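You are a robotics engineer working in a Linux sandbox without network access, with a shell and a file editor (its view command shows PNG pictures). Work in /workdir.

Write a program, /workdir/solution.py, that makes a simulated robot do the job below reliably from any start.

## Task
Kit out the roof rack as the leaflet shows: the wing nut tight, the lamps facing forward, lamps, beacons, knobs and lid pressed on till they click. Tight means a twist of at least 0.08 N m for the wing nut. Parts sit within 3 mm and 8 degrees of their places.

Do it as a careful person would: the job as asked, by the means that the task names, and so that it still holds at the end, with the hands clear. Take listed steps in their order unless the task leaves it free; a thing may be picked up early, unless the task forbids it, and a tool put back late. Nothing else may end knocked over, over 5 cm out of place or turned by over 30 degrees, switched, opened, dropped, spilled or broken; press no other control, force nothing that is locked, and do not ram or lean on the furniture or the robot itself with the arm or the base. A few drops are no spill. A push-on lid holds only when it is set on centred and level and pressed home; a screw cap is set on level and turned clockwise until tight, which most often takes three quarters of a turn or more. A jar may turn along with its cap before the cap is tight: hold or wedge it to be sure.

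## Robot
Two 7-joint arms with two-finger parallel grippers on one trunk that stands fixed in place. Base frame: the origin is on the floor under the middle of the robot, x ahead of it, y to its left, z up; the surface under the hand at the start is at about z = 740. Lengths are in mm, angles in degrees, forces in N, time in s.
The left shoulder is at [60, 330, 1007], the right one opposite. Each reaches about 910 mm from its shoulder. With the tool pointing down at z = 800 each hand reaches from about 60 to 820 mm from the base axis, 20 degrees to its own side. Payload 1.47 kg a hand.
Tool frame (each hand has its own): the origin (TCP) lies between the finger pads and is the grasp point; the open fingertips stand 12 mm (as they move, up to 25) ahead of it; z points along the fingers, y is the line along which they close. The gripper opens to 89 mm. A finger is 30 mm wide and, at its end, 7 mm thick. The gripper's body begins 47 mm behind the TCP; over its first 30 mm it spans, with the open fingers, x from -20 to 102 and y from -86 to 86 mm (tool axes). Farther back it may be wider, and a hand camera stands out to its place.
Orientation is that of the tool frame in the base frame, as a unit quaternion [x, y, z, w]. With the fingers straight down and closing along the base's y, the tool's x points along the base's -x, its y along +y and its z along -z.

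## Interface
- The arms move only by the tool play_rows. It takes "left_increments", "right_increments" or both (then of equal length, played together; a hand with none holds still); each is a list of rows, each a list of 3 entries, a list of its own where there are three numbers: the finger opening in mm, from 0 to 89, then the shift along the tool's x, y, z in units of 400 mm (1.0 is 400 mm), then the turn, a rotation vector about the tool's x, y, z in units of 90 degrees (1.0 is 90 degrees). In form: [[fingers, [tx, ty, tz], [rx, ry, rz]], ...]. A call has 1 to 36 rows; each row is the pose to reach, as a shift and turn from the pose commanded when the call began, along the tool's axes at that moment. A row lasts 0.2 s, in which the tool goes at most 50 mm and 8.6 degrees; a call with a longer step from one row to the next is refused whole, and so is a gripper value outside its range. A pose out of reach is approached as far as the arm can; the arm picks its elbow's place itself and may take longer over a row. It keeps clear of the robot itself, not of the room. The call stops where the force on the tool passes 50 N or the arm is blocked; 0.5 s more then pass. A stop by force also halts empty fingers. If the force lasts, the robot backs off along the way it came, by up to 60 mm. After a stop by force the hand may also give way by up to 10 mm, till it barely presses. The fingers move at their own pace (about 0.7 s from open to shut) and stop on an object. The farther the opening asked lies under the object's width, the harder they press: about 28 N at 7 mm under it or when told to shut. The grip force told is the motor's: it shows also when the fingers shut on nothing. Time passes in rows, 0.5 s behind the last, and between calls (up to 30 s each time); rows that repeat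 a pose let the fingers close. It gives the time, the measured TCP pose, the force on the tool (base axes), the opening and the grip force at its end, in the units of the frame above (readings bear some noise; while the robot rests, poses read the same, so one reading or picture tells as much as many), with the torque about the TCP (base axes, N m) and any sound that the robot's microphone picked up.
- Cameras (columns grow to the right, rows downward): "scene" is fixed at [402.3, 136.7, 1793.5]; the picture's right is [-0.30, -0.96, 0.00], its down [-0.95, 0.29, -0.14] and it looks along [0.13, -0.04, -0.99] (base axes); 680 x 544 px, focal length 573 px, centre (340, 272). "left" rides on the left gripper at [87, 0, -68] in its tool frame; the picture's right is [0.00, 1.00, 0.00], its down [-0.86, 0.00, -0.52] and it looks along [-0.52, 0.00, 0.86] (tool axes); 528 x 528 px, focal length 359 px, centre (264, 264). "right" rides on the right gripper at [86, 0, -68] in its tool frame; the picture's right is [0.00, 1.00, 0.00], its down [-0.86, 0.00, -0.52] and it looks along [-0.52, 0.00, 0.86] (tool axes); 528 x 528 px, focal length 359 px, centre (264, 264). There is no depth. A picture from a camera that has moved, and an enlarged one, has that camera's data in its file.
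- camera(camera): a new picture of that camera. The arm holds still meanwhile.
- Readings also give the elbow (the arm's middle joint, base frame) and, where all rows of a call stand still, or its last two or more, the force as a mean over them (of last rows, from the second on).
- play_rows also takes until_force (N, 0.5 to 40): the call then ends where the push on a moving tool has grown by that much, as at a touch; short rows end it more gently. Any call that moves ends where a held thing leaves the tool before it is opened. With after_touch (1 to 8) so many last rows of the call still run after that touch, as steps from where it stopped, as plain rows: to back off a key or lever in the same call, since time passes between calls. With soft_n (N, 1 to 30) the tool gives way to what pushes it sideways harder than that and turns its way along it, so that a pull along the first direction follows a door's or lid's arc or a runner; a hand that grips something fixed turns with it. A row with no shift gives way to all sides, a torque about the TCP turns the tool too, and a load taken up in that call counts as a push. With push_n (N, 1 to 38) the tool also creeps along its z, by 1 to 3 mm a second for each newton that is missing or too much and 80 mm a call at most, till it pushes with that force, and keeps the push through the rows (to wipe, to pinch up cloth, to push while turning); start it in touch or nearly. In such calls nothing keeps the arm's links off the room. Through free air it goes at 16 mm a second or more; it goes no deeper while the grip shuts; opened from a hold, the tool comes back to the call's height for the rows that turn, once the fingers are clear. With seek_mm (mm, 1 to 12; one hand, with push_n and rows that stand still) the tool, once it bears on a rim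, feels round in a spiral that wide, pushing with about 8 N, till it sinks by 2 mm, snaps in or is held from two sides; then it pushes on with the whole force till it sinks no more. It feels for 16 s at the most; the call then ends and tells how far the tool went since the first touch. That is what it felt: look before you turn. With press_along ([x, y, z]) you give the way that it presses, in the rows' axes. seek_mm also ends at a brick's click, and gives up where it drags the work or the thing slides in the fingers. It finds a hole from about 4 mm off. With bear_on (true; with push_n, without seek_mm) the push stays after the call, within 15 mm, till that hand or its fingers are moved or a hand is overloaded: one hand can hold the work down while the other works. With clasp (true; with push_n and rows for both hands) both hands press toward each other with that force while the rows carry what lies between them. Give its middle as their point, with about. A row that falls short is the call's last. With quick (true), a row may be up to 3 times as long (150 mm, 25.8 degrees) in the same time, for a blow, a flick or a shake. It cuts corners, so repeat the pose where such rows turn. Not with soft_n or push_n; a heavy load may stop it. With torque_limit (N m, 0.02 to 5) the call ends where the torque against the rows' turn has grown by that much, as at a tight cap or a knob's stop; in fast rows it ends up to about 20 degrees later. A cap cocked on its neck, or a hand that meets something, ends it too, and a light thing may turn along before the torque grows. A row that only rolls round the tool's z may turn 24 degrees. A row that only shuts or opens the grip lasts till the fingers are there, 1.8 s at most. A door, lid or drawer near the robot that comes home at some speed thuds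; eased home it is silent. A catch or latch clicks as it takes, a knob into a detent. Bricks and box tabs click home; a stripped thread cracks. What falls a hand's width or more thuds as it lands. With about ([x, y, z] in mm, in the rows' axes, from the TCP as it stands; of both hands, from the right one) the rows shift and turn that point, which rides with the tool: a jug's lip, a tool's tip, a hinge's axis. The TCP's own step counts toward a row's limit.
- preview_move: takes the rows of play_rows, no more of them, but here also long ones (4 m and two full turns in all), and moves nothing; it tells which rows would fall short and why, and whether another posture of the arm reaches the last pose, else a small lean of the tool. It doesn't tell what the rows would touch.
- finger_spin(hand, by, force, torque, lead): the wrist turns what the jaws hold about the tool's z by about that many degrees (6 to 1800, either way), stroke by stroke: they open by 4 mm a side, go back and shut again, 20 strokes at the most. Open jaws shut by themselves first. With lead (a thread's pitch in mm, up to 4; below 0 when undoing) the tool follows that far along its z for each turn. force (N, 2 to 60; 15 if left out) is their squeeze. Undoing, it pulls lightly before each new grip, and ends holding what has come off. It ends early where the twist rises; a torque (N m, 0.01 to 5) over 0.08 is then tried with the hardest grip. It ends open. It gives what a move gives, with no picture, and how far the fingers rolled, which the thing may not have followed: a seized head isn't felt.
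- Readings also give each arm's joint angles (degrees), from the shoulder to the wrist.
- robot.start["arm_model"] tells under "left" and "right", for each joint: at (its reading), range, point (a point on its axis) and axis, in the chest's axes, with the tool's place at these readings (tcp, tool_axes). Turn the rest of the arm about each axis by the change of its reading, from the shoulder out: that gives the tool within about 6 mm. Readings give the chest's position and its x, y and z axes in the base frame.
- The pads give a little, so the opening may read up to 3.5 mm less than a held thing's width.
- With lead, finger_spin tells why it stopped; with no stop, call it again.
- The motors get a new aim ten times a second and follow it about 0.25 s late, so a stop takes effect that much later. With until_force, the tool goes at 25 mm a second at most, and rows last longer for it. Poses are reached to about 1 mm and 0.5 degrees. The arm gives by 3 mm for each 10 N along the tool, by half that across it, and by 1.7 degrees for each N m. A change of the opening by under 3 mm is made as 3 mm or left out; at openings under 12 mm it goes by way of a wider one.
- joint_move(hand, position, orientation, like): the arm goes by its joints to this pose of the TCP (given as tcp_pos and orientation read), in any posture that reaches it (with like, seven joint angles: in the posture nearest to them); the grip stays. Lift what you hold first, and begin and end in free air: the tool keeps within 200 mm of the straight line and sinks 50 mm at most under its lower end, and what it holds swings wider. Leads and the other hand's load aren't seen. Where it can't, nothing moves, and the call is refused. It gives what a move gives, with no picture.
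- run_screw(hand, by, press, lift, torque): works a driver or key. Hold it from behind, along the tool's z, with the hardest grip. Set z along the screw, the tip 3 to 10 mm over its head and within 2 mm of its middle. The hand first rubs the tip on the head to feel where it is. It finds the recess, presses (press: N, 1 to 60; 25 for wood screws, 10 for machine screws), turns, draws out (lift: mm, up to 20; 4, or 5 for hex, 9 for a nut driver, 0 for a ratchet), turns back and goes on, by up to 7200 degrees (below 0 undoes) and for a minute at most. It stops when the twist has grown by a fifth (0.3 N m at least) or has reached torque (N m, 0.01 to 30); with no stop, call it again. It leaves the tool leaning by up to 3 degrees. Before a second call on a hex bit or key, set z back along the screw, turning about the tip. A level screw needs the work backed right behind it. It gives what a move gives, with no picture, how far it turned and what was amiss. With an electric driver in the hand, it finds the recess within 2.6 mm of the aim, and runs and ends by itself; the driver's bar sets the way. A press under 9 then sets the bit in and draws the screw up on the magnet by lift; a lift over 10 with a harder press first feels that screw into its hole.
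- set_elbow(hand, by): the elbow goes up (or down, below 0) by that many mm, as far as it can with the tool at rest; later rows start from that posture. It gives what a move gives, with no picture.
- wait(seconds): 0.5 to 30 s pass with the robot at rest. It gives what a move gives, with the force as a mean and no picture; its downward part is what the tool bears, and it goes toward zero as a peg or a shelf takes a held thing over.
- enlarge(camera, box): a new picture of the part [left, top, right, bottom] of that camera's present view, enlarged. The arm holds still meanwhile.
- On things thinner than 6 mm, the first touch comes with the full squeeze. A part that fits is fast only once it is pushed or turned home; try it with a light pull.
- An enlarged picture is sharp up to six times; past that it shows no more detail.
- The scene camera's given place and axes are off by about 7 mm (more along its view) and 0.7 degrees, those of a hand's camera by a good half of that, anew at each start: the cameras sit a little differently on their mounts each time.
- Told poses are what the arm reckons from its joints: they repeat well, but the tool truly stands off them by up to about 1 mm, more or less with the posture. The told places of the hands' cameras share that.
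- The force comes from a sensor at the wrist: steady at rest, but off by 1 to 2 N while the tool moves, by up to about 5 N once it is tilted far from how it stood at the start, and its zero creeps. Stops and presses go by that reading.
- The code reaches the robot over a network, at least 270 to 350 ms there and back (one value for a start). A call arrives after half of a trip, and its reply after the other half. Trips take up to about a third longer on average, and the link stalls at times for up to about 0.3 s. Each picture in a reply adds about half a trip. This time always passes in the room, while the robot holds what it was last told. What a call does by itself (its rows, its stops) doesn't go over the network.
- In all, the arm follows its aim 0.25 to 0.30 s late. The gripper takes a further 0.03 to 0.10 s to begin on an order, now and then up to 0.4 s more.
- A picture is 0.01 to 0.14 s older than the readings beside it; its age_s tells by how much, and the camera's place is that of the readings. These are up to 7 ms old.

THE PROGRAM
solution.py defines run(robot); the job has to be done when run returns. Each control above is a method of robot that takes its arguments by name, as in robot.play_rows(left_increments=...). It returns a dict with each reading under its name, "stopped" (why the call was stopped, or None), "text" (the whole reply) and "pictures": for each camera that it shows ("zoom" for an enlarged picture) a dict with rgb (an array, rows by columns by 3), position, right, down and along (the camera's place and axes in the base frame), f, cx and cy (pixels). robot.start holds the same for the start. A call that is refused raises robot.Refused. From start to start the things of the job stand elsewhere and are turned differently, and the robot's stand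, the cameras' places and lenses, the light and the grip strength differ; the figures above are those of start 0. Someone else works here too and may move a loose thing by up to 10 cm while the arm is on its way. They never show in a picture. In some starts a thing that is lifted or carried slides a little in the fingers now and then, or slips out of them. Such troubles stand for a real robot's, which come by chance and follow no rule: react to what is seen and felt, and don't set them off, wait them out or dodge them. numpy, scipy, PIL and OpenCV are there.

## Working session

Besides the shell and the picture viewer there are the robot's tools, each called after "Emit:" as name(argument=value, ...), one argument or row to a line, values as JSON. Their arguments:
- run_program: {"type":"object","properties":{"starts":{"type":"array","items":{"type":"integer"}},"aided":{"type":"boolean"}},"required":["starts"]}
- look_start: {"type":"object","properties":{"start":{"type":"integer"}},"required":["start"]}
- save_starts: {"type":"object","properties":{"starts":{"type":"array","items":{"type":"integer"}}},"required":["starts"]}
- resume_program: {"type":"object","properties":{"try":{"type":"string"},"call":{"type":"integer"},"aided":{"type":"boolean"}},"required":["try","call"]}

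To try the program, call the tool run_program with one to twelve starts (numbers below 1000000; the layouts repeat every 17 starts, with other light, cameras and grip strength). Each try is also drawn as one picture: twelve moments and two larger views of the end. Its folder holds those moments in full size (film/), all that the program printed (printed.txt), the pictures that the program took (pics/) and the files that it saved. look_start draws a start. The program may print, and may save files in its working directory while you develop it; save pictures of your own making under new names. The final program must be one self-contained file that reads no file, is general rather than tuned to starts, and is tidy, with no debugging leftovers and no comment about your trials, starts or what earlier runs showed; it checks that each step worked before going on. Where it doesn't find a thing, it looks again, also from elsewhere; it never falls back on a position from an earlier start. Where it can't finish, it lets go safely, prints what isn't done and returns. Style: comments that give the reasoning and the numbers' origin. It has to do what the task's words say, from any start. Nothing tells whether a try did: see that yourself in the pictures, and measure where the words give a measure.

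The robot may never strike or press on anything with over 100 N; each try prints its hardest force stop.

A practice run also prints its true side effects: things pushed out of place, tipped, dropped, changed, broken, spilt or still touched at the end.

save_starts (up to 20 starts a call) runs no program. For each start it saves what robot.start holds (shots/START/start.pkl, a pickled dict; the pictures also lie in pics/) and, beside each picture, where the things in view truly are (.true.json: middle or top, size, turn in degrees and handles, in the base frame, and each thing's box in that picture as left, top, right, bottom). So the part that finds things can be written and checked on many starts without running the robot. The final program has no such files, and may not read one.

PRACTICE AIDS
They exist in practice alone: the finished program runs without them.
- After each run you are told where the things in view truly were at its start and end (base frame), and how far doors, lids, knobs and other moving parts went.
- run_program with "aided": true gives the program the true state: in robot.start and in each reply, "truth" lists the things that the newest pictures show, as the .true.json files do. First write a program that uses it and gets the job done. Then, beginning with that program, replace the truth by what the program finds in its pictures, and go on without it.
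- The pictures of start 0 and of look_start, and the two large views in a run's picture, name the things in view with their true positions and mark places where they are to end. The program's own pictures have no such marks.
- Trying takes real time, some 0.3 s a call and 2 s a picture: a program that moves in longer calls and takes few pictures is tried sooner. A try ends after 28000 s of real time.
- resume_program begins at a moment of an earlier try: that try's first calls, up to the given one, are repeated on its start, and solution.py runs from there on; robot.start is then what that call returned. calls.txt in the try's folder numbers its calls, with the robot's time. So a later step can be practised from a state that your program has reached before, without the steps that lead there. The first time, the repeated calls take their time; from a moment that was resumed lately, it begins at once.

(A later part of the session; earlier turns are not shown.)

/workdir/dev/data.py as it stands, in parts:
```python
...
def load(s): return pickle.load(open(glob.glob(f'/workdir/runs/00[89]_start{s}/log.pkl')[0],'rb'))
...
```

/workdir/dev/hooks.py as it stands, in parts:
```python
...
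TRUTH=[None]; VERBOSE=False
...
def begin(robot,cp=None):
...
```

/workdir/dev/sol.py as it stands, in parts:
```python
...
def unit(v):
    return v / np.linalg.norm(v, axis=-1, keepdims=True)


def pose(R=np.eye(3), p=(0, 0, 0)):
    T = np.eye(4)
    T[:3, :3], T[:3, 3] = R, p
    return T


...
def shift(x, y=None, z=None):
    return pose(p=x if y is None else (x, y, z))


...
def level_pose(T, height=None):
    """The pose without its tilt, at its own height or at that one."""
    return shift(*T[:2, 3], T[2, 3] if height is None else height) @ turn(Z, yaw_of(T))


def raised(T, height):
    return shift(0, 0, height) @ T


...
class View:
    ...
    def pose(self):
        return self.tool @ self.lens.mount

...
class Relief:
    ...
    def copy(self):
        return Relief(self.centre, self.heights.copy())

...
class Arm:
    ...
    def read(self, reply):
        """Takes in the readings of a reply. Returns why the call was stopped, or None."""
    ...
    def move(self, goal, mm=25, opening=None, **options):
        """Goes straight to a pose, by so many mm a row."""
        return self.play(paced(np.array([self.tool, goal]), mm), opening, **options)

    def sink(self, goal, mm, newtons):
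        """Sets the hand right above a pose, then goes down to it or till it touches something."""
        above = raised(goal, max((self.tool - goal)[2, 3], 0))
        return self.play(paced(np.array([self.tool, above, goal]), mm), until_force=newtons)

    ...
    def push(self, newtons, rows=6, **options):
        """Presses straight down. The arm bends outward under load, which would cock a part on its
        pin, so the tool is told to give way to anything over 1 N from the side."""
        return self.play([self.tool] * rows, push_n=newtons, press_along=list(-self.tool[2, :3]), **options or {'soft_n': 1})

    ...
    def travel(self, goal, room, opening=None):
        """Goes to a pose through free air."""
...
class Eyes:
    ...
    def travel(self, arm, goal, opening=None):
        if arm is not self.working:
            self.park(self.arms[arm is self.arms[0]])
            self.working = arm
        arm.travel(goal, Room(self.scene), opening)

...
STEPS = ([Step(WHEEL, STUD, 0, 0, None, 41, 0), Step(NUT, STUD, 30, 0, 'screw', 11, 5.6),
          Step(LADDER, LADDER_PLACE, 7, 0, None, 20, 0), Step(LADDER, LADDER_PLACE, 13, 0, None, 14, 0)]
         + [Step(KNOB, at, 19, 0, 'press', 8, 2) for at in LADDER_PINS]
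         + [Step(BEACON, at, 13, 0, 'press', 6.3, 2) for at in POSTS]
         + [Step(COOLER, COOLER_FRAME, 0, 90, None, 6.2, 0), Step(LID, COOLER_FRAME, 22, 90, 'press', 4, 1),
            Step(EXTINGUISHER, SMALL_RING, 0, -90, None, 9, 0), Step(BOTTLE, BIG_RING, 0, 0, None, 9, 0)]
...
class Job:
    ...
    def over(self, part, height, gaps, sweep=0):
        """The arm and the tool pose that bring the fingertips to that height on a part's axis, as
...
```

```bash
cd /workdir; cat runs/029_start123/printed.txt | cut -c1-250 | head -30; cat runs/030_start123/printed.txt | cut -c1-250 | head -40; python - <<'EOF'
import pickle,numpy as np
d=pickle.load(open('dev/rackposes.pkl','rb'))
try:
    for k,v in d.items(): print(k,np.round(v if np.ndim(v)==1 else np.array(v)[:3,3],0))
except Exception as e: print(type(d),e,d[:2])
EOF
```

```text
t: 905.9
left_tcp_pos: [274.0, 511.6, 1049.6]
left_orientation: [1.0, -0.002, 0.0, -0.002]
left_contact_force: [0.4, 0.0, 0.1]
left_wrist_torque: [-0.01, 0.05, 0.0]
left_finger_gap: 18.9
left_gripper_force: 0.0
left_joint angles: [16.0, -53.4, -35.4, 135.5, -28.0, 91.9, -8.2]
left_elbow: [-132.7, 416.9, 1215.9]
right_tcp_pos: [754.4, -81.7, 834.1]
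right_orientation: [0.985, 0.004, 0.175, -0.001]
right_contact_force: [0.1, -0.4, -0.1]
right_wrist_torque: [0.07, -0.01, 0.0]
right_finger_gap: 18.9
right_gripper_force: 0.0
right_joint angles: [48.5, 58.2, -43.4, 71.5, 38.9, 45.2, 2.9]
right_elbow: [264.9, -152.0, 1128.8]
right joints allow a turn about the tool's z of: [180.0, -220.0]
chest position: [0.2, -0.1, 1006.9]
chest axes: [[1.0, 0.0, 0.0], [0.0, 1.0, 0.0], [0.0, 0.0, 1.0]]
fast False []
pull 822.3 [ 0.3 -0.7  0. ] 13.5
pull 823.5 [ 3.3 -0.2  0.6] 13.5
pull 823.8 [ 2.1 -0.9 -0.6] 13.5
pull 827.0 [ 0.  -0.6  0.2] 13.5
before [755.4 -80.2 834.7] [ 0.1 -0.4 -0.1] [{'centre': [752.0, -81.0, 797.0], 'tilt': 0, 'yaw': -130.0}] ['snap']
{'name': 'ladder knob', 'centre': [752.0, -81.0, 797.0], 'size': [14.0, 14.0, 12.0], 'yaw': -130.0, 'tilt': 0, 'foot_top_z': [791.0, 803.0]}
over [755.8 -83.5 842.3] [ 0.4 -0.6 -0.1] [{'centre': [752.0, -81.0, 797.0], 'tilt': 0, 'yaw': -130.0}] ['snap']
touch [756.3 -82.9 827. ] [ 0.  -0.4  0.8] [{'centre': [753.0, -81.0, 797.0], 'tilt': 2, 'yaw': -130.0}] ['snap']
4 [755.9 -83.1 826.8] [ 1.  -0.6  4.1] [{'centre': [752.0, -81.0, 797.0], 'tilt': 1, 'yaw': -130.0}] ['snap']
6 [756.1 -83.  826.6] [ 0.2 -1.1  5.9] [{'centre': [753.0, -80.0, 797.0], 'tilt': 1, 'yaw': -130.0}] ['snap']
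8 [756.1 -82.9 826.6] [-0.6 -1.1  8.3] [{'centre': [753.0, -80.0, 797.0], 'tilt': 2, 'yaw': -130.0}] ['snap']
10 [756.1 -83.  826.2] [ 0.1 -0.6 10. ] [{'centre': [753.0, -80.0, 797.0], 'tilt': 3, 'yaw': -130.0}] ['snap']
12 [756.1 -82.9 826. ] [ 0.7 -0.5 11.4] [{'centre': [753.0, -81.0, 796.0], 'tilt': 4, 'yaw': -130.0}] ['snap']
15 [756.5 -82.8 825. ] [-0.4 -1.  14.4] [{'centre': [753.0, -80.0, 795.0], 'tilt': 5, 'yaw': -130.0}] ['snap', 'snap']
18 [756.3 -82.4 824.8] [-1.  -0.6 17.8] [{'centre': [753.0, -80.0, 795.0], 'tilt': 4, 'yaw': -131.0}] ['snap', 'snap']
after [755.8 -82.8 846.1] [ 0.5 -0.6 -0.6] [{'centre': [753.0, -81.0, 796.0], 'tilt': 0, 'yaw': -130.0}] ['snap', 'snap']
<class 'tuple'> 'tuple' object has no attribute 'items' ([array([[ 9.99997187e-01,  2.36493641e-03,  1.84086739e-04,
         6.14085392e+02],
       [-2.36432234e-03,  9.99991867e-01, -3.26739106e-03,
         6.91334697e+01],
       [-1.91812414e-04,  3.26694663e-03,  9.99994645e-01,
         7.73685452e+02],
       [ 0.00000000e+00,  0.00000000e+00,  0.00000000e+00,
         1.00000000e+00]]), array([[ 9.99995511e-01,  2.98570067e-03, -2.51830567e-04,
         6.13882103e+02],
       [-2.98651292e-03,  9.99990131e-01, -3.28914293e-03,
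         6.92514160e+01],
       [ 2.42007686e-04,  3.28988026e-03,  9.99994559e-01,
         7.73022930e+02],
       [ 0.00000000e+00,  0.00000000e+00,  0.00000000e+00,
         1.00000000e+00]]), array([[ 9.99998442e-01,  1.57061331e-03,  8.05971896e-04,
         6.14560126e+02],
       [-1.56725548e-03,  9.99990160e-01, -4.15004588e-03,
         6.93824921e+01],
       [-8.12482083e-04,  4.14877625e-03,  9.99991064e-01,
         7.74257421e+02],
       [ 0.00000000e+00,  0.00000000e+00,  0.00000000e+00,
         1.00000000e+00]]), array([[ 9.99990008e-01,  3.31498764e-04,  4.45809720e-03,
         6.15308703e+02],
       [-2.99597633e-04,  9.99974361e-01, -7.15453794e-03,
         6.85659360e+01],
       [-4.46035462e-03,  7.15313081e-03,  9.99964468e-01,
         7.73440917e+02],
       [ 0.00000000e+00,  0.00000000e+00,  0.00000000e+00,
         1.00000000e+00]]), array([[ 9.99976949e-01,  4.21458527e-03, -5.32346031e-03,
         6.16960298e+02],
       [-4.27170562e-03,  9.99932936e-01, -1.07645268e-02,
         6.88081471e+01],
       [ 5.27773528e-03,  1.07870189e-02,  9.99927890e-01,
         7.74387583e+02],
       [ 0.00000000e+00,  0.00000000e+00,  0.00000000e+00,
         1.00000000e+00]]), array([[ 9.99992640e-01,  3.82678507e-03, -2.76384351e-04,
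         6.16726451e+02],
       [-3.82816965e-03,  9.99979173e-01, -5.19602644e-03,
         7.05517322e+01],
       [ 2.56494518e-04,  5.19704624e-03,  9.99986462e-01,
         7.74217466e+02],
       [ 0.00000000e+00,  0.00000000e+00,  0.00000000e+00,
         1.00000000e+00]]), array([[ 9.99993872e-01,  2.42520307e-03,  2.52490641e-03,
         6.17346757e+02],
       [-2.43178641e-03,  9.99993643e-01,  2.60756606e-03,
         7.05196718e+01],
       [-2.51856648e-03, -2.61369011e-03,  9.99993413e-01,
         7.73667716e+02],
       [ 0.00000000e+00,  0.00000000e+00,  0.00000000e+00,
         1.00000000e+00]]), array([[ 9.99995816e-01,  2.86511673e-03,  3.99510719e-04,
         6.16515189e+02],
       [-2.86773755e-03,  9.99973298e-01,  6.72152116e-03,
         7.13602827e+01],
       [-3.80242108e-04, -6.72263873e-03,  9.99977331e-01,
         7.73875482e+02],
       [ 0.00000000e+00,  0.00000000e+00,  0.00000000e+00,
         1.00000000e+00]]), array([[ 9.99959560e-01,  2.06126437e-03, -8.75379359e-03,
         6.14771134e+02],
       [-2.03150388e-03,  9.99992132e-01,  3.40725707e-03,
         7.20077548e+01],
       [ 8.76074797e-03, -3.38933592e-03,  9.99955880e-01,
         7.73322816e+02],
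       [ 0.00000000e+00,  0.00000000e+00,  0.00000000e+00,
         1.00000000e+00]]), array([[ 9.99978218e-01,  1.10282598e-03, -6.50752914e-03,
         6.13586414e+02],
       [-1.10214992e-03,  9.99999387e-01,  1.07473839e-04,
         7.10556568e+01],
       [ 6.50764367e-03, -1.00299225e-04,  9.99978820e-01,
         7.72891947e+02],
       [ 0.00000000e+00,  0.00000000e+00,  0.00000000e+00,
         1.00000000e+00]]), array([[ 9.99977500e-01,  1.99456145e-04, -6.70522422e-03,
         6.13492161e+02],
       [-2.34098503e-04,  9.99986628e-01, -5.16608494e-03,
         7.50858430e+01],
       [ 6.70410416e-03,  5.16753839e-03,  9.99964175e-01,
         7.67013260e+02],
       [ 0.00000000e+00,  0.00000000e+00,  0.00000000e+00,
         1.00000000e+00]]), array([[ 9.99969118e-01,  1.94798653e-03, -7.61371054e-03,
         6.14060049e+02],
       [-1.95938006e-03,  9.99996971e-01, -1.48927555e-03,
         7.47965788e+01],
       [ 7.61078639e-03,  1.50414771e-03,  9.99969906e-01,
         7.66875567e+02],
       [ 0.00000000e+00,  0.00000000e+00,  0.00000000e+00,
         1.00000000e+00]]), array([[ 9.99966905e-01,  1.09069203e-04, -8.13493292e-03,
         6.14903908e+02],
       [-1.45521659e-04,  9.99989952e-01, -4.48052088e-03,
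         7.52810534e+01],
       [ 8.13436249e-03,  4.48155640e-03,  9.99956873e-01,
         7.68318082e+02],
       [ 0.00000000e+00,  0.00000000e+00,  0.00000000e+00,
         1.00000000e+00]]), array([[ 9.99977545e-01,  1.85154303e-03, -6.44058222e-03,
         6.16582371e+02],
       [-1.79759763e-03,  9.99963342e-01,  8.37158693e-03,
         7.36311633e+01],
       [ 6.45584648e-03, -8.35982137e-03,  9.99944216e-01,
         7.67054005e+02],
       [ 0.00000000e+00,  0.00000000e+00,  0.00000000e+00,
         1.00000000e+00]]), array([[ 9.99998161e-01,  5.92528484e-04,  1.82405203e-03,
         6.17386028e+02],
       [-6.17787319e-04,  9.99903500e-01,  1.38783753e-02,
         7.21692559e+01],
       [-1.81565268e-03, -1.38794766e-02,  9.99902027e-01,
         7.66443482e+02],
       [ 0.00000000e+00,  0.00000000e+00,  0.00000000e+00,
         1.00000000e+00]]), array([[ 9.99979214e-01,  1.73300846e-03,  6.21034415e-03,
         6.16401591e+02],
       [-1.79944010e-03,  9.99941055e-01,  1.07073595e-02,
         6.82728539e+01],
       [-6.19142214e-03, -1.07183121e-02,  9.99923389e-01,
         7.67563715e+02],
       [ 0.00000000e+00,  0.00000000e+00,  0.00000000e+00,
         1.00000000e+00]]), array([[ 9.99914166e-01,  1.48557441e-03,  1.30174419e-02,
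         6.14043802e+02],
       [-1.52834042e-03,  9.99993466e-01,  3.27595283e-03,
         6.74387863e+01],
       [-1.30124901e-02, -3.29556673e-03,  9.99909903e-01,
         7.67626393e+02],
       [ 0.00000000e+00,  0.00000000e+00,  0.00000000e+00,
         1.00000000e+00]]), array([[ 9.99281107e-01,  1.11141063e-02, -3.62456347e-02,
         6.11098517e+02],
       [-1.24323818e-02,  9.99261770e-01, -3.63503841e-02,
         6.72223404e+01],
       [ 3.58148751e-02,  3.67748716e-02,  9.98681583e-01,
         7.74605576e+02],
       [ 0.00000000e+00,  0.00000000e+00,  0.00000000e+00,
         1.00000000e+00]]), array([[ 9.99992367e-01, -1.56573578e-03, -3.57973725e-03,
         6.11535548e+02],
       [ 1.51567648e-03,  9.99901625e-01, -1.39442758e-02,
         7.43746052e+01],
       [ 3.60121815e-03,  1.39387436e-02,  9.99896366e-01,
         7.67591907e+02],
       [ 0.00000000e+00,  0.00000000e+00,  0.00000000e+00,
         1.00000000e+00]]), array([[ 9.99957338e-01,  5.76885845e-03,  7.21403460e-03,
         6.13813163e+02],
       [-5.73969943e-03,  9.99975301e-01, -4.05617835e-03,
         6.94287487e+01],
       [-7.23725594e-03,  4.01459892e-03,  9.99965752e-01,
         7.70253035e+02],
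       [ 0.00000000e+00,  0.00000000e+00,  0.00000000e+00,
         1.00000000e+00]]), array([[ 9.99947988e-01,  6.91248327e-03,  7.49922240e-03,
         6.13373766e+02],
       [-6.89104753e-03,  9.99972108e-01, -2.88047981e-03,
         6.93255706e+01],
       [-7.51892450e-03,  2.82865249e-03,  9.99967732e-01,
         7.69532370e+02],
       [ 0.00000000e+00,  0.00000000e+00,  0.00000000e+00,
         1.00000000e+00]]), array([[ 9.99964279e-01,  5.54638919e-03,  6.37795096e-03,
         6.14032019e+02],
       [-5.50793700e-03,  9.99966646e-01, -6.03076816e-03,
         6.94645142e+01],
       [-6.41118721e-03,  5.99542339e-03,  9.99961475e-01,
         7.69986480e+02],
       [ 0.00000000e+00,  0.00000000e+00,  0.00000000e+00,
         1.00000000e+00]]), array([[ 9.99951096e-01,  4.25675909e-03,  8.92668216e-03,
         6.13923233e+02],
       [-4.22245753e-03,  9.99983644e-01, -3.85792064e-03,
         6.95013252e+01],
       [-8.94295839e-03,  3.82003944e-03,  9.99952714e-01,
         7.70043333e+02],
       [ 0.00000000e+00,  0.00000000e+00,  0.00000000e+00,
         1.00000000e+00]]), array([[ 9.99419949e-01,  1.34120059e-02, -3.13030943e-02,
         6.15523054e+02],
       [-1.38760094e-02,  9.99796351e-01, -1.46530573e-02,
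         6.58603738e+01],
       [ 3.11001926e-02,  1.50789198e-02,  9.99402524e-01,
         7.76393203e+02],
       [ 0.00000000e+00,  0.00000000e+00,  0.00000000e+00,
         1.00000000e+00]]), array([[ 9.99976227e-01,  6.89287164e-03,  1.81948439e-04,
         6.13983219e+02],
       [-6.89345317e-03,  9.99970403e-01,  3.41667620e-03,
         6.95745451e+01],
       [-1.58392344e-04, -3.41784923e-03,  9.99994147e-01,
         7.70268837e+02],
       [ 0.00000000e+00,  0.00000000e+00,  0.00000000e+00,
         1.00000000e+00]]), array([[ 9.99976336e-01,  6.16882822e-03, -3.04515908e-03,
         6.14160853e+02],
       [-6.15201824e-03,  9.99965956e-01,  5.49907187e-03,
         6.98189381e+01],
       [ 3.07897824e-03, -5.48020786e-03,  9.99980243e-01,
         7.69958788e+02],
       [ 0.00000000e+00,  0.00000000e+00,  0.00000000e+00,
         1.00000000e+00]]), array([[ 9.99968616e-01,  6.03359728e-03, -5.13443821e-03,
         6.14170991e+02],
       [-6.01530036e-03,  9.99975530e-01,  3.57158010e-03,
         6.97207375e+01],
       [ 5.15586204e-03, -3.54058282e-03,  9.99980440e-01,
         7.69839193e+02],
       [ 0.00000000e+00,  0.00000000e+00,  0.00000000e+00,
         1.00000000e+00]]), array([[ 9.99960732e-01,  6.23273725e-03, -6.29985140e-03,
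         6.13778289e+02],
       [-6.26138341e-03,  9.99970102e-01, -4.53766747e-03,
         6.97742259e+01],
       [ 6.27138095e-03,  4.57693507e-03,  9.99969860e-01,
         7.70127434e+02],
       [ 0.00000000e+00,  0.00000000e+00,  0.00000000e+00,
         1.00000000e+00]]), array([[ 9.99987886e-01,  4.92092346e-03, -1.06728816e-04,
         6.13755556e+02],
       [-4.92145811e-03,  9.99971190e-01, -5.77921810e-03,
         6.93242089e+01],
       [ 7.82866512e-05,  5.77967335e-03,  9.99983294e-01,
         7.69766084e+02],
       [ 0.00000000e+00,  0.00000000e+00,  0.00000000e+00,
         1.00000000e+00]]), array([[ 9.99996991e-01,  1.58662482e-03,  1.87089237e-03,
         6.18319695e+02],
       [-1.58441359e-03,  9.99998045e-01, -1.18279825e-03,
         7.07430359e+01],
       [-1.87276537e-03,  1.17983043e-03,  9.99997550e-01,
         7.66864828e+02],
       [ 0.00000000e+00,  0.00000000e+00,  0.00000000e+00,
         1.00000000e+00]]), array([[ 9.99996567e-01,  2.35838634e-03,  1.14172100e-03,
         6.18240093e+02],
       [-2.36272463e-03,  9.99989937e-01,  3.81346197e-03,
         7.06616097e+01],
       [-1.13271590e-03, -3.81614646e-03,  9.99992077e-01,
         7.66666279e+02],
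       [ 0.00000000e+00,  0.00000000e+00,  0.00000000e+00,
         1.00000000e+00]]), array([[ 9.99996111e-01,  1.92978522e-03,  2.01339689e-03,
         6.18457261e+02],
       [-1.93068579e-03,  9.99998037e-01,  4.45440387e-04,
         7.07195512e+01],
       [-2.01253334e-03, -4.49325892e-04,  9.99997874e-01,
         7.66899890e+02],
       [ 0.00000000e+00,  0.00000000e+00,  0.00000000e+00,
         1.00000000e+00]]), array([[ 9.99979306e-01,  3.48696522e-03,  5.40641559e-03,
         6.17684986e+02],
       [-3.49838837e-03,  9.99991665e-01,  2.10487204e-03,
         6.76155064e+01],
       [-5.39903092e-03, -2.12374222e-03,  9.99983170e-01,
         7.66946155e+02],
       [ 0.00000000e+00,  0.00000000e+00,  0.00000000e+00,
         1.00000000e+00]]), array([[ 9.99999173e-01,  5.84918381e-04, -1.14494836e-03,
         6.14788159e+02],
       [-5.83877161e-04,  9.99999416e-01,  9.09526103e-04,
         6.75262920e+01],
       [ 1.14547969e-03, -9.08856842e-04,  9.99998931e-01,
         7.65972332e+02],
       [ 0.00000000e+00,  0.00000000e+00,  0.00000000e+00,
         1.00000000e+00]]), array([[ 9.99996808e-01,  2.24547250e-03,  1.15871031e-03,
         6.12173222e+02],
       [-2.24287827e-03,  9.99994986e-01, -2.23535674e-03,
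         6.75055691e+01],
       [-1.16372393e-03,  2.23275075e-03,  9.99996830e-01,
         7.66486076e+02],
       [ 0.00000000e+00,  0.00000000e+00,  0.00000000e+00,
         1.00000000e+00]]), array([[ 9.99998825e-01,  1.07321507e-03,  1.09499863e-03,
         6.11111763e+02],
       [-1.07084729e-03,  9.99997092e-01, -2.16065496e-03,
         6.97799476e+01],
       [-1.09731430e-03,  2.15947984e-03,  9.99997066e-01,
         7.66012789e+02],
       [ 0.00000000e+00,  0.00000000e+00,  0.00000000e+00,
         1.00000000e+00]]), array([[ 9.99510531e-01,  1.19601923e-02, -2.89076528e-02,
         6.14422587e+02],
       [-1.28396413e-02,  9.99454399e-01, -3.04310404e-02,
         7.10962169e+01],
       [ 2.85279196e-02,  3.07873092e-02,  9.99118761e-01,
         7.71759375e+02],
       [ 0.00000000e+00,  0.00000000e+00,  0.00000000e+00,
< truncated lines 297-563 >
...ray([[-6.73459065e-01, -7.06831284e-01,  2.16431107e-01,
         5.72900000e+02],
       [-6.73096204e-01,  7.07382073e-01,  2.15759364e-01,
        -7.60000000e+00],
       [-3.05604953e-01, -3.73856813e-04, -9.52158323e-01,
         9.14700000e+02],
       [ 0.00000000e+00,  0.00000000e+00,  0.00000000e+00,
         1.00000000e+00]]), [32.9, 17.7, -1.9, 109.0, 8.1, 36.2, 160.4]), ('007_start17', 'left', 'rack 0 60', array([[ 3.77843351e-04,  8.22641642e-01,  5.68560099e-01,
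         4.99900000e+02],
       [ 9.99997981e-01, -1.43303472e-03,  1.40887735e-03,
         4.88000000e+01],
       [ 1.97376754e-03,  5.68558419e-01, -8.22640522e-01,
         9.95300000e+02],
       [ 0.00000000e+00,  0.00000000e+00,  0.00000000e+00,
         1.00000000e+00]]), array([[-9.98201620e-01, -5.99459887e-05,  5.99459887e-02,
         5.90600000e+02],
       [ 5.99459887e-05,  9.99998002e-01,  1.99819962e-03,
         4.96000000e+01],
       [-5.99459887e-02,  1.99819962e-03, -9.98199622e-01,
         9.31500000e+02],
       [ 0.00000000e+00,  0.00000000e+00,  0.00000000e+00,
         1.00000000e+00]]), [28.3, 24.5, 0.2, 91.1, -2.0, 61.5, -150.6]), ('007_start17', 'left', 'rack 0 60', array([[ 5.00112067e-04,  8.22404205e-01,  5.68903395e-01,
         4.99700000e+02],
       [ 9.99998625e-01, -1.31072546e-03,  1.01569925e-03,
         1.08700000e+02],
       [ 1.58099149e-03,  5.68902105e-01, -8.22403730e-01,
         9.95500000e+02],
       [ 0.00000000e+00,  0.00000000e+00,  0.00000000e+00,
         1.00000000e+00]]), array([[-9.98079845e-01,  0.00000000e+00,  6.19404752e-02,
         5.90400000e+02],
       [ 0.00000000e+00,  1.00000000e+00,  0.00000000e+00,
         1.09300000e+02],
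       [-6.19404752e-02,  0.00000000e+00, -9.98079845e-01,
         9.32800000e+02],
       [ 0.00000000e+00,  0.00000000e+00,  0.00000000e+00,
         1.00000000e+00]]), [23.6, 19.1, -0.6, 98.8, -1.3, 58.8, -156.3]), ('007_start17', 'left', 'rack 0 60', array([[ 1.66842213e-03,  8.31341045e-01,  5.55760095e-01,
         4.34400000e+02],
       [ 9.99998491e-01, -1.11765969e-03, -1.33018409e-03,
         9.10000000e+00],
       [-4.84685976e-04,  5.55761476e-01, -8.31341655e-01,
         1.05560000e+03],
       [ 0.00000000e+00,  0.00000000e+00,  0.00000000e+00,
         1.00000000e+00]]), array([[-9.98848663e-01,  0.00000000e+00,  4.79723679e-02,
         5.24100000e+02],
       [ 0.00000000e+00,  1.00000000e+00,  0.00000000e+00,
         9.50000000e+00],
       [-4.79723679e-02,  0.00000000e+00, -9.98848663e-01,
         9.91000000e+02],
       [ 0.00000000e+00,  0.00000000e+00,  0.00000000e+00,
         1.00000000e+00]]), [31.5, 15.7, 4.3, 93.7, -2.9, 68.5, -143.4]), ('007_start17', 'left', 'rack 45 60', array([[-7.05729763e-01,  5.84345616e-01,  4.00606669e-01,
         5.37900000e+02],
       [ 7.08480842e-01,  5.82580074e-01,  3.98315647e-01,
        -4.23000000e+01],
       [-6.31460743e-04,  5.64925357e-01, -8.25141771e-01,
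         9.96300000e+02],
       [ 0.00000000e+00,  0.00000000e+00,  0.00000000e+00,
         1.00000000e+00]]), array([[-7.05722191e-01, -7.07442144e-01,  3.84941919e-02,
         6.02200000e+02],
       [-7.06443332e-01,  7.06770943e-01,  3.75852735e-02,
         2.20000000e+01],
       [-5.37959828e-02, -6.69203648e-04, -9.98551723e-01,
         9.32400000e+02],
       [ 0.00000000e+00,  0.00000000e+00,  0.00000000e+00,
         1.00000000e+00]]), [29.8, 31.2, 1.2, 80.1, -3.9, 68.0, -102.7]), ('007_start17', 'left', 'rack 90 60', array([[-9.99995528e-01, -9.89287631e-04,  2.82224100e-03,
         6.30000000e+02],
       [ 7.78537408e-04,  8.25047561e-01,  5.65062754e-01,
        -8.02000000e+01],
       [-2.88749265e-03,  5.65062425e-01, -8.25043101e-01,
         9.96000000e+02],
       [ 0.00000000e+00,  0.00000000e+00,  0.00000000e+00,
         1.00000000e+00]]), array([[ 1.45338653e-03, -9.99997998e-01,  1.37531205e-03,
         6.30300000e+02],
       [-9.98476547e-01, -1.37531205e-03,  5.51606232e-02,
         1.04000000e+01],
       [-5.51586213e-02, -1.45338653e-03, -9.98476547e-01,
         9.32200000e+02],
       [ 0.00000000e+00,  0.00000000e+00,  0.00000000e+00,
         1.00000000e+00]]), [31.2, 41.5, -1.7, 63.1, -1.8, 76.9, -59.5]), ('007_start17', 'left', 'rack 90 85', array([[-9.99995145e-01,  3.11066715e-03,  1.83390740e-04,
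         6.29700000e+02],
       [ 3.09259622e-03,  9.83532196e-01,  1.80706543e-01,
         2.68000000e+01],
       [ 3.81747210e-04,  1.80706233e-01, -9.83537041e-01,
         1.02930000e+03],
       [ 0.00000000e+00,  0.00000000e+00,  0.00000000e+00,
         1.00000000e+00]]), array([[-1.13605226e-03, -9.99998000e-01, -1.64607572e-03,
         6.30200000e+02],
       [-9.34971009e-01,  1.64607572e-03, -3.54720317e-01,
         8.43000000e+01],
       [ 3.54722317e-01,  1.13605226e-03, -9.34971009e-01,
         9.34600000e+02],
       [ 0.00000000e+00,  0.00000000e+00,  0.00000000e+00,
         1.00000000e+00]]), [16.2, 26.2, 1.0, 90.4, 22.8, 59.2, -84.1]), ('007_start17', 'left', 'rack 140 70', array([[-6.43175893e-01, -6.94766095e-01, -3.21908130e-01,
         6.98200000e+02],
       [-7.65717788e-01,  5.83017952e-01,  2.71599591e-01,
        -7.60000000e+00],
       [-1.01996855e-03,  4.21177091e-01, -9.06977849e-01,
         1.01470000e+03],
       [ 0.00000000e+00,  0.00000000e+00,  0.00000000e+00,
         1.00000000e+00]]), array([[ 7.62464984e-01, -6.41717384e-01,  8.27402384e-02,
         6.38200000e+02],
       [-6.37845117e-01, -7.66940669e-01, -7.03961381e-02,
         4.38000000e+01],
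       [ 1.08631279e-01,  8.99133236e-04, -9.94081705e-01,
         9.37300000e+02],
       [ 0.00000000e+00,  0.00000000e+00,  0.00000000e+00,
         1.00000000e+00]]), [26.5, 31.3, -0.8, 80.6, 2.2, 62.1, -15.0]), ('007_start17', 'left', 'rack 180 75', array([[-3.40404643e-04, -9.38525547e-01, -3.45209619e-01,
         6.97400000e+02],
       [-9.99999395e-01,  6.80652957e-04, -8.64418994e-04,
         4.91000000e+01],
       [ 1.04624726e-03,  3.45209116e-01, -9.38525211e-01,
         1.02180000e+03],
       [ 0.00000000e+00,  0.00000000e+00,  0.00000000e+00,
         1.00000000e+00]]), array([[ 9.81546141e-01,  3.59870263e-03,  1.91191585e-01,
         6.25500000e+02],
       [ 4.36727983e-03, -9.99983988e-01, -3.59870263e-03,
         5.02000000e+01],
       [ 1.91175573e-01,  4.36727983e-03, -9.81546141e-01,
         9.38300000e+02],
       [ 0.00000000e+00,  0.00000000e+00,  0.00000000e+00,
         1.00000000e+00]]), [28.0, 25.3, -0.3, 90.9, -6.0, 54.2, 31.1]), ('007_start17', 'left', 'rack 270 60', array([[ 9.99981355e-01, -6.09967431e-03, -2.88942524e-04,
         6.30000000e+02],
       [-5.20643640e-03, -8.26906884e-01, -5.62314768e-01,
         1.78800000e+02],
       [ 3.19100838e-03,  5.62305788e-01, -8.26923224e-01,
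         9.96400000e+02],
       [ 0.00000000e+00,  0.00000000e+00,  0.00000000e+00,
         1.00000000e+00]]), array([[ 1.45338653e-03,  9.99997998e-01,  1.37531205e-03,
         6.30200000e+02],
       [ 9.98476547e-01, -1.37531205e-03, -5.51606232e-02,
         8.95000000e+01],
       [-5.51586213e-02,  1.45338653e-03, -9.98476547e-01,
         9.32500000e+02],
       [ 0.00000000e+00,  0.00000000e+00,  0.00000000e+00,
         1.00000000e+00]]), [22.7, 29.7, -1.1, 82.6, 3.7, 66.5, 110.2]), ('007_start17', 'left', 'rack 315 45', array([[ 7.08400796e-01,  4.66817806e-01,  5.29385916e-01,
         4.99800000e+02],
       [ 7.05809427e-01, -4.67289383e-01, -5.32422468e-01,
         1.79300000e+02],
       [-1.16786968e-03,  7.50814071e-01, -6.60512579e-01,
         9.54200000e+02],
       [ 0.00000000e+00,  0.00000000e+00,  0.00000000e+00,
         1.00000000e+00]]), array([[-6.74448514e-01,  7.07194675e-01,  2.12120000e-01,
         5.73000000e+02],
       [ 6.73352441e-01,  7.07012663e-01, -2.16170267e-01,
         1.07100000e+02],
       [-3.02845988e-01, -2.96419564e-03, -9.53034900e-01,
         9.14800000e+02],
       [ 0.00000000e+00,  0.00000000e+00,  0.00000000e+00,
         1.00000000e+00]]), [23.4, 10.2, -1.7, 118.8, 12.6, 35.4, 147.5]), ('007_start17', 'right', 'rack 0 60', array([[ 1.02732632e-03,  8.22733507e-01,  5.68426355e-01,
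         5.00600000e+02],
       [ 9.99987015e-01, -3.68246056e-03,  3.52265635e-03,
         4.77000000e+01],
       [ 4.99141505e-03,  5.68415355e-01, -8.22726607e-01,
         9.95000000e+02],
       [ 0.00000000e+00,  0.00000000e+00,  0.00000000e+00,
         1.00000000e+00]]), array([[-9.98201620e-01, -5.99459887e-05,  5.99459887e-02,
         5.90800000e+02],
       [ 5.99459887e-05,  9.99998002e-01,  1.99819962e-03,
         4.82000000e+01],
       [-5.99459887e-02,  1.99819962e-03, -9.98199622e-01,
         9.33000000e+02],
       [ 0.00000000e+00,  0.00000000e+00,  0.00000000e+00,
         1.00000000e+00]]), [36.8, 35.8, -1.1, 73.2, -1.3, 68.0, -143.6]), ('007_start17', 'right', 'rack 0 60', array([[ 8.66262317e-04,  8.22671044e-01,  5.68517021e-01,
         4.99900000e+02],
       [ 9.99987493e-01, -3.51304805e-03,  3.55984315e-03,
         1.08900000e+02],
       [ 4.92580749e-03,  5.68506827e-01, -8.22663798e-01,
         9.94700000e+02],
       [ 0.00000000e+00,  0.00000000e+00,  0.00000000e+00,
         1.00000000e+00]]), array([[-9.98201620e-01, -5.99459887e-05,  5.99459887e-02,
         5.89900000e+02],
       [ 5.99459887e-05,  9.99998002e-01,  1.99819962e-03,
         1.09400000e+02],
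       [-5.99459887e-02,  1.99819962e-03, -9.98199622e-01,
         9.32300000e+02],
       [ 0.00000000e+00,  0.00000000e+00,  0.00000000e+00,
         1.00000000e+00]]), [40.3, 46.8, 0.1, 55.0, -2.2, 75.4, -139.1]), ('007_start17', 'right', 'rack 0 60', array([[ 6.13684760e-04,  8.29982406e-01,  5.57789234e-01,
         4.34700000e+02],
       [ 9.99995848e-01, -2.07986911e-03,  1.99461103e-03,
         9.00000000e+00],
       [ 2.81562066e-03,  5.57785694e-01, -8.29980236e-01,
         1.05490000e+03],
       [ 0.00000000e+00,  0.00000000e+00,  0.00000000e+00,
         1.00000000e+00]]), array([[-9.98848668e-01, -9.59443523e-05,  4.79721761e-02,
         5.24300000e+02],
       [ 9.59443523e-05,  9.99992005e-01,  3.99768134e-03,
         9.50000000e+00],
       [-4.79721761e-02,  3.99768134e-03, -9.98840672e-01,
         9.92300000e+02],
       [ 0.00000000e+00,  0.00000000e+00,  0.00000000e+00,
         1.00000000e+00]]), [36.0, 17.8, 0.8, 90.6, -1.9, 69.3, -142.6]), ('007_start17', 'right', 'rack 45 60', array([[ 7.09400610e-01,  5.80207126e-01,  4.00138058e-01,
         5.39200000e+02],
       [ 7.04802941e-01, -5.85513625e-01, -4.00532905e-01,
         1.41300000e+02],
       [ 1.89423883e-03,  5.66156767e-01, -8.24295412e-01,
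         9.94500000e+02],
       [ 0.00000000e+00,  0.00000000e+00,  0.00000000e+00,
         1.00000000e+00]]), array([[-7.03612769e-01,  7.09313985e-01,  4.24587104e-02,
         6.01900000e+02],
       [ 7.07970405e-01,  7.04892369e-01, -4.36423399e-02,
         7.76000000e+01],
       [-6.08849430e-02, -6.47797239e-04, -9.98144581e-01,
         9.31600000e+02],
       [ 0.00000000e+00,  0.00000000e+00,  0.00000000e+00,
         1.00000000e+00]]), [38.4, 46.7, -0.5, 54.9, -3.2, 78.1, -96.1]), ('007_start17', 'right', 'rack 90 85', array([[ 9.99991776e-01,  2.92478941e-03, -2.80972110e-03,
         6.30600000e+02],
       [ 2.37728718e-03, -9.83990997e-01, -1.78202318e-01,
         7.31000000e+01],
       [-3.28594452e-03,  1.78194173e-01, -9.83989857e-01,
         1.02850000e+03],
       [ 0.00000000e+00,  0.00000000e+00,  0.00000000e+00,
         1.00000000e+00]]), array([[-6.26026293e-04,  9.99990000e-01, -4.42818598e-03,
         6.30000000e+02],
       [ 9.34971269e-01,  2.15609056e-03,  3.54716898e-01,
         1.68000000e+01],
       [ 3.54722898e-01, -3.91816456e-03, -9.34963268e-01,
         9.34700000e+02],
       [ 0.00000000e+00,  0.00000000e+00,  0.00000000e+00,
         1.00000000e+00]]), [27.3, 34.0, -2.2, 79.0, 23.3, 60.2, -75.1]), ('007_start17', 'right', 'rack 140 70', array([[ 6.44312934e-01, -6.95618719e-01, -3.17766332e-01,
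         6.98600000e+02],
       [-7.64759679e-01, -5.85044791e-01, -2.69935596e-01,
         1.07200000e+02],
       [ 1.86471611e-03,  4.16937873e-01, -9.08933074e-01,
         1.01440000e+03],
       [ 0.00000000e+00,  0.00000000e+00,  0.00000000e+00,
         1.00000000e+00]]), array([[ 7.59234719e-01,  6.44972247e-01,  8.70255220e-02,
         6.38300000e+02],
       [ 6.41158635e-01, -7.64201610e-01,  7.00821286e-02,
         5.67000000e+01],
       [ 1.11706072e-01,  2.58837967e-03, -9.93737920e-01,
         9.37900000e+02],
       [ 0.00000000e+00,  0.00000000e+00,  0.00000000e+00,
         1.00000000e+00]]), [34.7, 44.1, -1.9, 59.7, 2.1, 69.8, -7.4]), ('007_start17', 'right', 'rack 180 75', array([[-3.82094045e-03, -9.38347193e-01, -3.45673177e-01,
         6.98300000e+02],
       [-9.99986423e-01,  2.36054768e-03,  4.64564621e-03,
         4.93000000e+01],
       [-3.54325106e-03,  3.45686235e-01, -9.38343473e-01,
         1.02020000e+03],
       [ 0.00000000e+00,  0.00000000e+00,  0.00000000e+00,
         1.00000000e+00]]), array([[ 9.81924919e-01, -3.79358494e-03,  1.89232825e-01,
         6.25500000e+02],
       [-4.17394438e-03, -9.99989991e-01,  1.61152289e-03,
         4.96000000e+01],
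       [ 1.89224817e-01, -2.37224177e-03, -9.81930925e-01,
         9.38300000e+02],
       [ 0.00000000e+00,  0.00000000e+00,  0.00000000e+00,
         1.00000000e+00]]), [37.2, 37.2, -2.1, 72.1, -5.6, 61.9, 38.1]), ('007_start17', 'right', 'rack 270 60', array([[-9.99996693e-01, -2.10057080e-03,  1.48407218e-03,
         6.30100000e+02],
       [-8.90524322e-04,  8.24119772e-01,  5.66414872e-01,
        -7.99000000e+01],
       [-2.41284777e-03,  5.66411677e-01, -8.24118917e-01,
         9.94500000e+02],
       [ 0.00000000e+00,  0.00000000e+00,  0.00000000e+00,
         1.00000000e+00]]), array([[ 4.09779129e-05, -9.99999001e-01,  1.41323826e-03,
         6.29600000e+02],
       [-9.98319906e-01,  4.09779129e-05,  5.79427688e-02,
         1.02000000e+01],
       [-5.79427688e-02, -1.41323826e-03, -9.98318906e-01,
         9.32100000e+02],
       [ 0.00000000e+00,  0.00000000e+00,  0.00000000e+00,
         1.00000000e+00]]), [31.7, 40.4, -2.9, 65.7, 4.9, 72.4, 118.1]), ('007_start17', 'right', 'rack 315 45', array([[-7.05814880e-01,  4.65543151e-01,  5.33942814e-01,
         5.00300000e+02],
       [ 7.08394538e-01,  4.65538752e-01,  5.30519414e-01,
        -8.11000000e+01],
       [-1.59139154e-03,  7.52690670e-01, -6.58372404e-01,
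         9.52800000e+02],
       [ 0.00000000e+00,  0.00000000e+00,  0.00000000e+00,
         1.00000000e+00]]), array([[-6.73420870e-01, -7.06628037e-01,  2.17212222e-01,
         5.72500000e+02],
       [-6.73460859e-01,  7.07581783e-01,  2.13959087e-01,
        -7.90000000e+00],
       [-3.04884901e-01, -2.19941496e-03, -9.52386665e-01,
         9.15000000e+02],
       [ 0.00000000e+00,  0.00000000e+00,  0.00000000e+00,
         1.00000000e+00]]), [34.6, 17.7, -3.6, 108.9, 8.6, 36.5, 160.1])])
```

```bash
cd /workdir; cat > solution.py <<'EOF'
exec(open('/workdir/dev/sol.py').read()); exec(open('/workdir/dev/hooks.py').read())
def run(robot):
    now=robot.start
    job=begin(robot,'/workdir/runs/028_start123/cp_392.pkl'); CALLS[0]=399
    arm=job.arms[1]; part,held=arm.load[:2]; arm.load=None; arm.opening=19; arm.read(now)
    grip=arm.tool.copy(); grip[:3,3]=[756.1,-80.3,820.5]; part.pose=level_pose(grip@held); part.step=STEPS[5]
    arm,tool=job.over(part,part.kind.height,(0,0)); print(part.pose[:3,3],tool[:3,3],tool[:3,0])
    job.eyes.travel(arm,raised(tool,15),0)
    away=unit((tool[:3,3]-arm.chain.shoulder)*[1,1,0])
    def knob():
        arm.robot.camera(camera='right')
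        return [(t['centre'],t['tilt']) for t in TRUTH[0] if t['name']=='ladder knob' and t['centre'][0]>740 and t['centre'][1]<0]
    for short in -2.5,-1,0.5,2,3.5,5:
        aim=shift(-short*away)@tool
        arm.sink(raised(aim,4),4,4); arm.sink(raised(aim,-7),2,4)
        a=(arm.tool-tool)[:3,3]
        arm.push(11,soft_n=1,bear_on=True)
        b=(arm.tool-tool)[:3,3]
        print(short,a.round(1),b.round(1),arm.force,knob(),arm.clicked)
        arm.push(1); arm.move(raised(tool,12),8)
EOF
for s in 102 103 104 105 106 107 108 109 110 111 112 113 114 115 116 117 118; do f=$(ls -d runs/00[89]_start$s); echo -n "$((s%17)) "; grep -h -i -m1 "rack" $f/printed.txt | cut -c1-100; echo; done | grep -v '^$' | head -20
```

```text
0 
1 
2 
3 
4 
5 
6 
7 
8 
9 
10 
11 
12 
13 
14 
15 
16 
```

Emit:
resume_program(
  try="028_start123",
  call=399,
  aided=true,
)

```text
start 123: the program ran to its end; ended at 968 s after 37 calls; force stops 0; side effects: none; picture: runs/034_start123/film.png
truly, at the start (base frame, mm): model jerry can middle [500.0, -205.0, 772.0], turned -153.0 degrees; model jerry can middle [853.0, -76.0, 757.0], turned 157.0 degrees; model jerry can middle [731.0, -147.0, 772.0], turned 78.0 degrees; model cooler middle [482.0, 39.0, 760.0], turned 156.0 degrees; model gas bottle middle [693.0, -304.0, 772.0], turned -166.0 degrees; model fire extinguisher middle [877.0, -286.0, 763.0], turned 62.0 degrees; spare wheel middle [767.0, 284.0, 762.0], turned 16.0 degrees; sand ladder middle [597.0, 245.0, 762.0], turned -90.0 degrees; sand ladder middle [597.0, 183.0, 762.0], turned -90.0 degrees; cooler lid middle [595.0, -272.0, 755.0], turned -157.0 degrees; wing nut middle [829.0, 192.0, 749.0], turned -85.0 degrees; ladder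 knob middle [525.0, 293.0, 746.0], turned -65.0 degrees; ladder knob middle [744.0, 90.0, 755.0], turned 109.0 degrees; beacon middle [850.0, 19.0, 748.0], turned -100.0 degrees; beacon middle [509.0, -154.0, 757.0], turned -54.0 degrees; spot lamp middle [622.0, -364.0, 748.0], turned 123.0 degrees
truly, at the end (base frame, mm): model jerry can middle [853.0, -76.0, 757.0], turned 157.0 degrees; model jerry can middle [731.0, -147.0, 772.0], turned 78.0 degrees; model cooler middle [482.0, 39.0, 760.0], turned 156.0 degrees; model gas bottle middle [693.0, -304.0, 772.0], turned -166.0 degrees; model fire extinguisher middle [877.0, -286.0, 763.0], turned 62.0 degrees; spare wheel middle [721.0, -2.0, 784.0], turned -89.0 degrees; sand ladder middle [716.0, -81.0, 786.0], turned 90.0 degrees; sand ladder middle [717.0, -80.0, 780.0], turned -90.0 degrees; cooler lid middle [595.0, -272.0, 755.0], turned -157.0 degrees; wing nut middle [721.0, -2.0, 807.0], turned 0.0 degrees; ladder knob middle [752.0, -81.0, 797.0], turned -138.0 degrees; ladder knob middle [681.0, -81.0, 796.0], turned 97.0 degrees; beacon middle [850.0, 19.0, 748.0], turned -100.0 degrees; spot lamp middle [622.0, -364.0, 748.0], turned 123.0 degrees; spot lamp middle [700.0, -199.0, 757.0], turned 86.0 degrees; spot lamp middle [481.0, -78.0, 748.0], turned -156.0 degrees
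[752.67 -80.31 790.14] [755.32 -78.76 827.38] [-0.5   0.86 -0.  ]
-2.5 [ 2.8  0.7 -0.6] [ 3.9  1.1 -1.7] [-1.1 -0.5 10.6] [([753.0, -81.0, 797.0], 9)] False
-1 [ 1.9  0.8 -0.6] [ 2.3  1.1 -1.7] [-0.8 -1.  10.4] [([753.0, -81.0, 797.0], 9)] False
0.5 [-0.1 -0.6 -0.4] [ 1.1  0.1 -1.4] [-1.6 -1.6 10.6] [([753.0, -81.0, 796.0], 8)] False
2 [-1.6 -0.4 -0.5] [-1.1  0.1 -1.4] [ 0.  -1.1 10.1] [([753.0, -81.0, 796.0], 5)] False
3.5 [-2.6 -1.1 -0.5] [-2.3 -1.2 -1. ] [-2.2 -1.7 10.6] [([753.0, -81.0, 797.0], 1)] False
5 [-3.5 -1.2 -0.5] [-3.4 -1.2 -1.2] [-1.1 -1.  10.7] [([753.0, -81.0, 797.0], 0)] False
```

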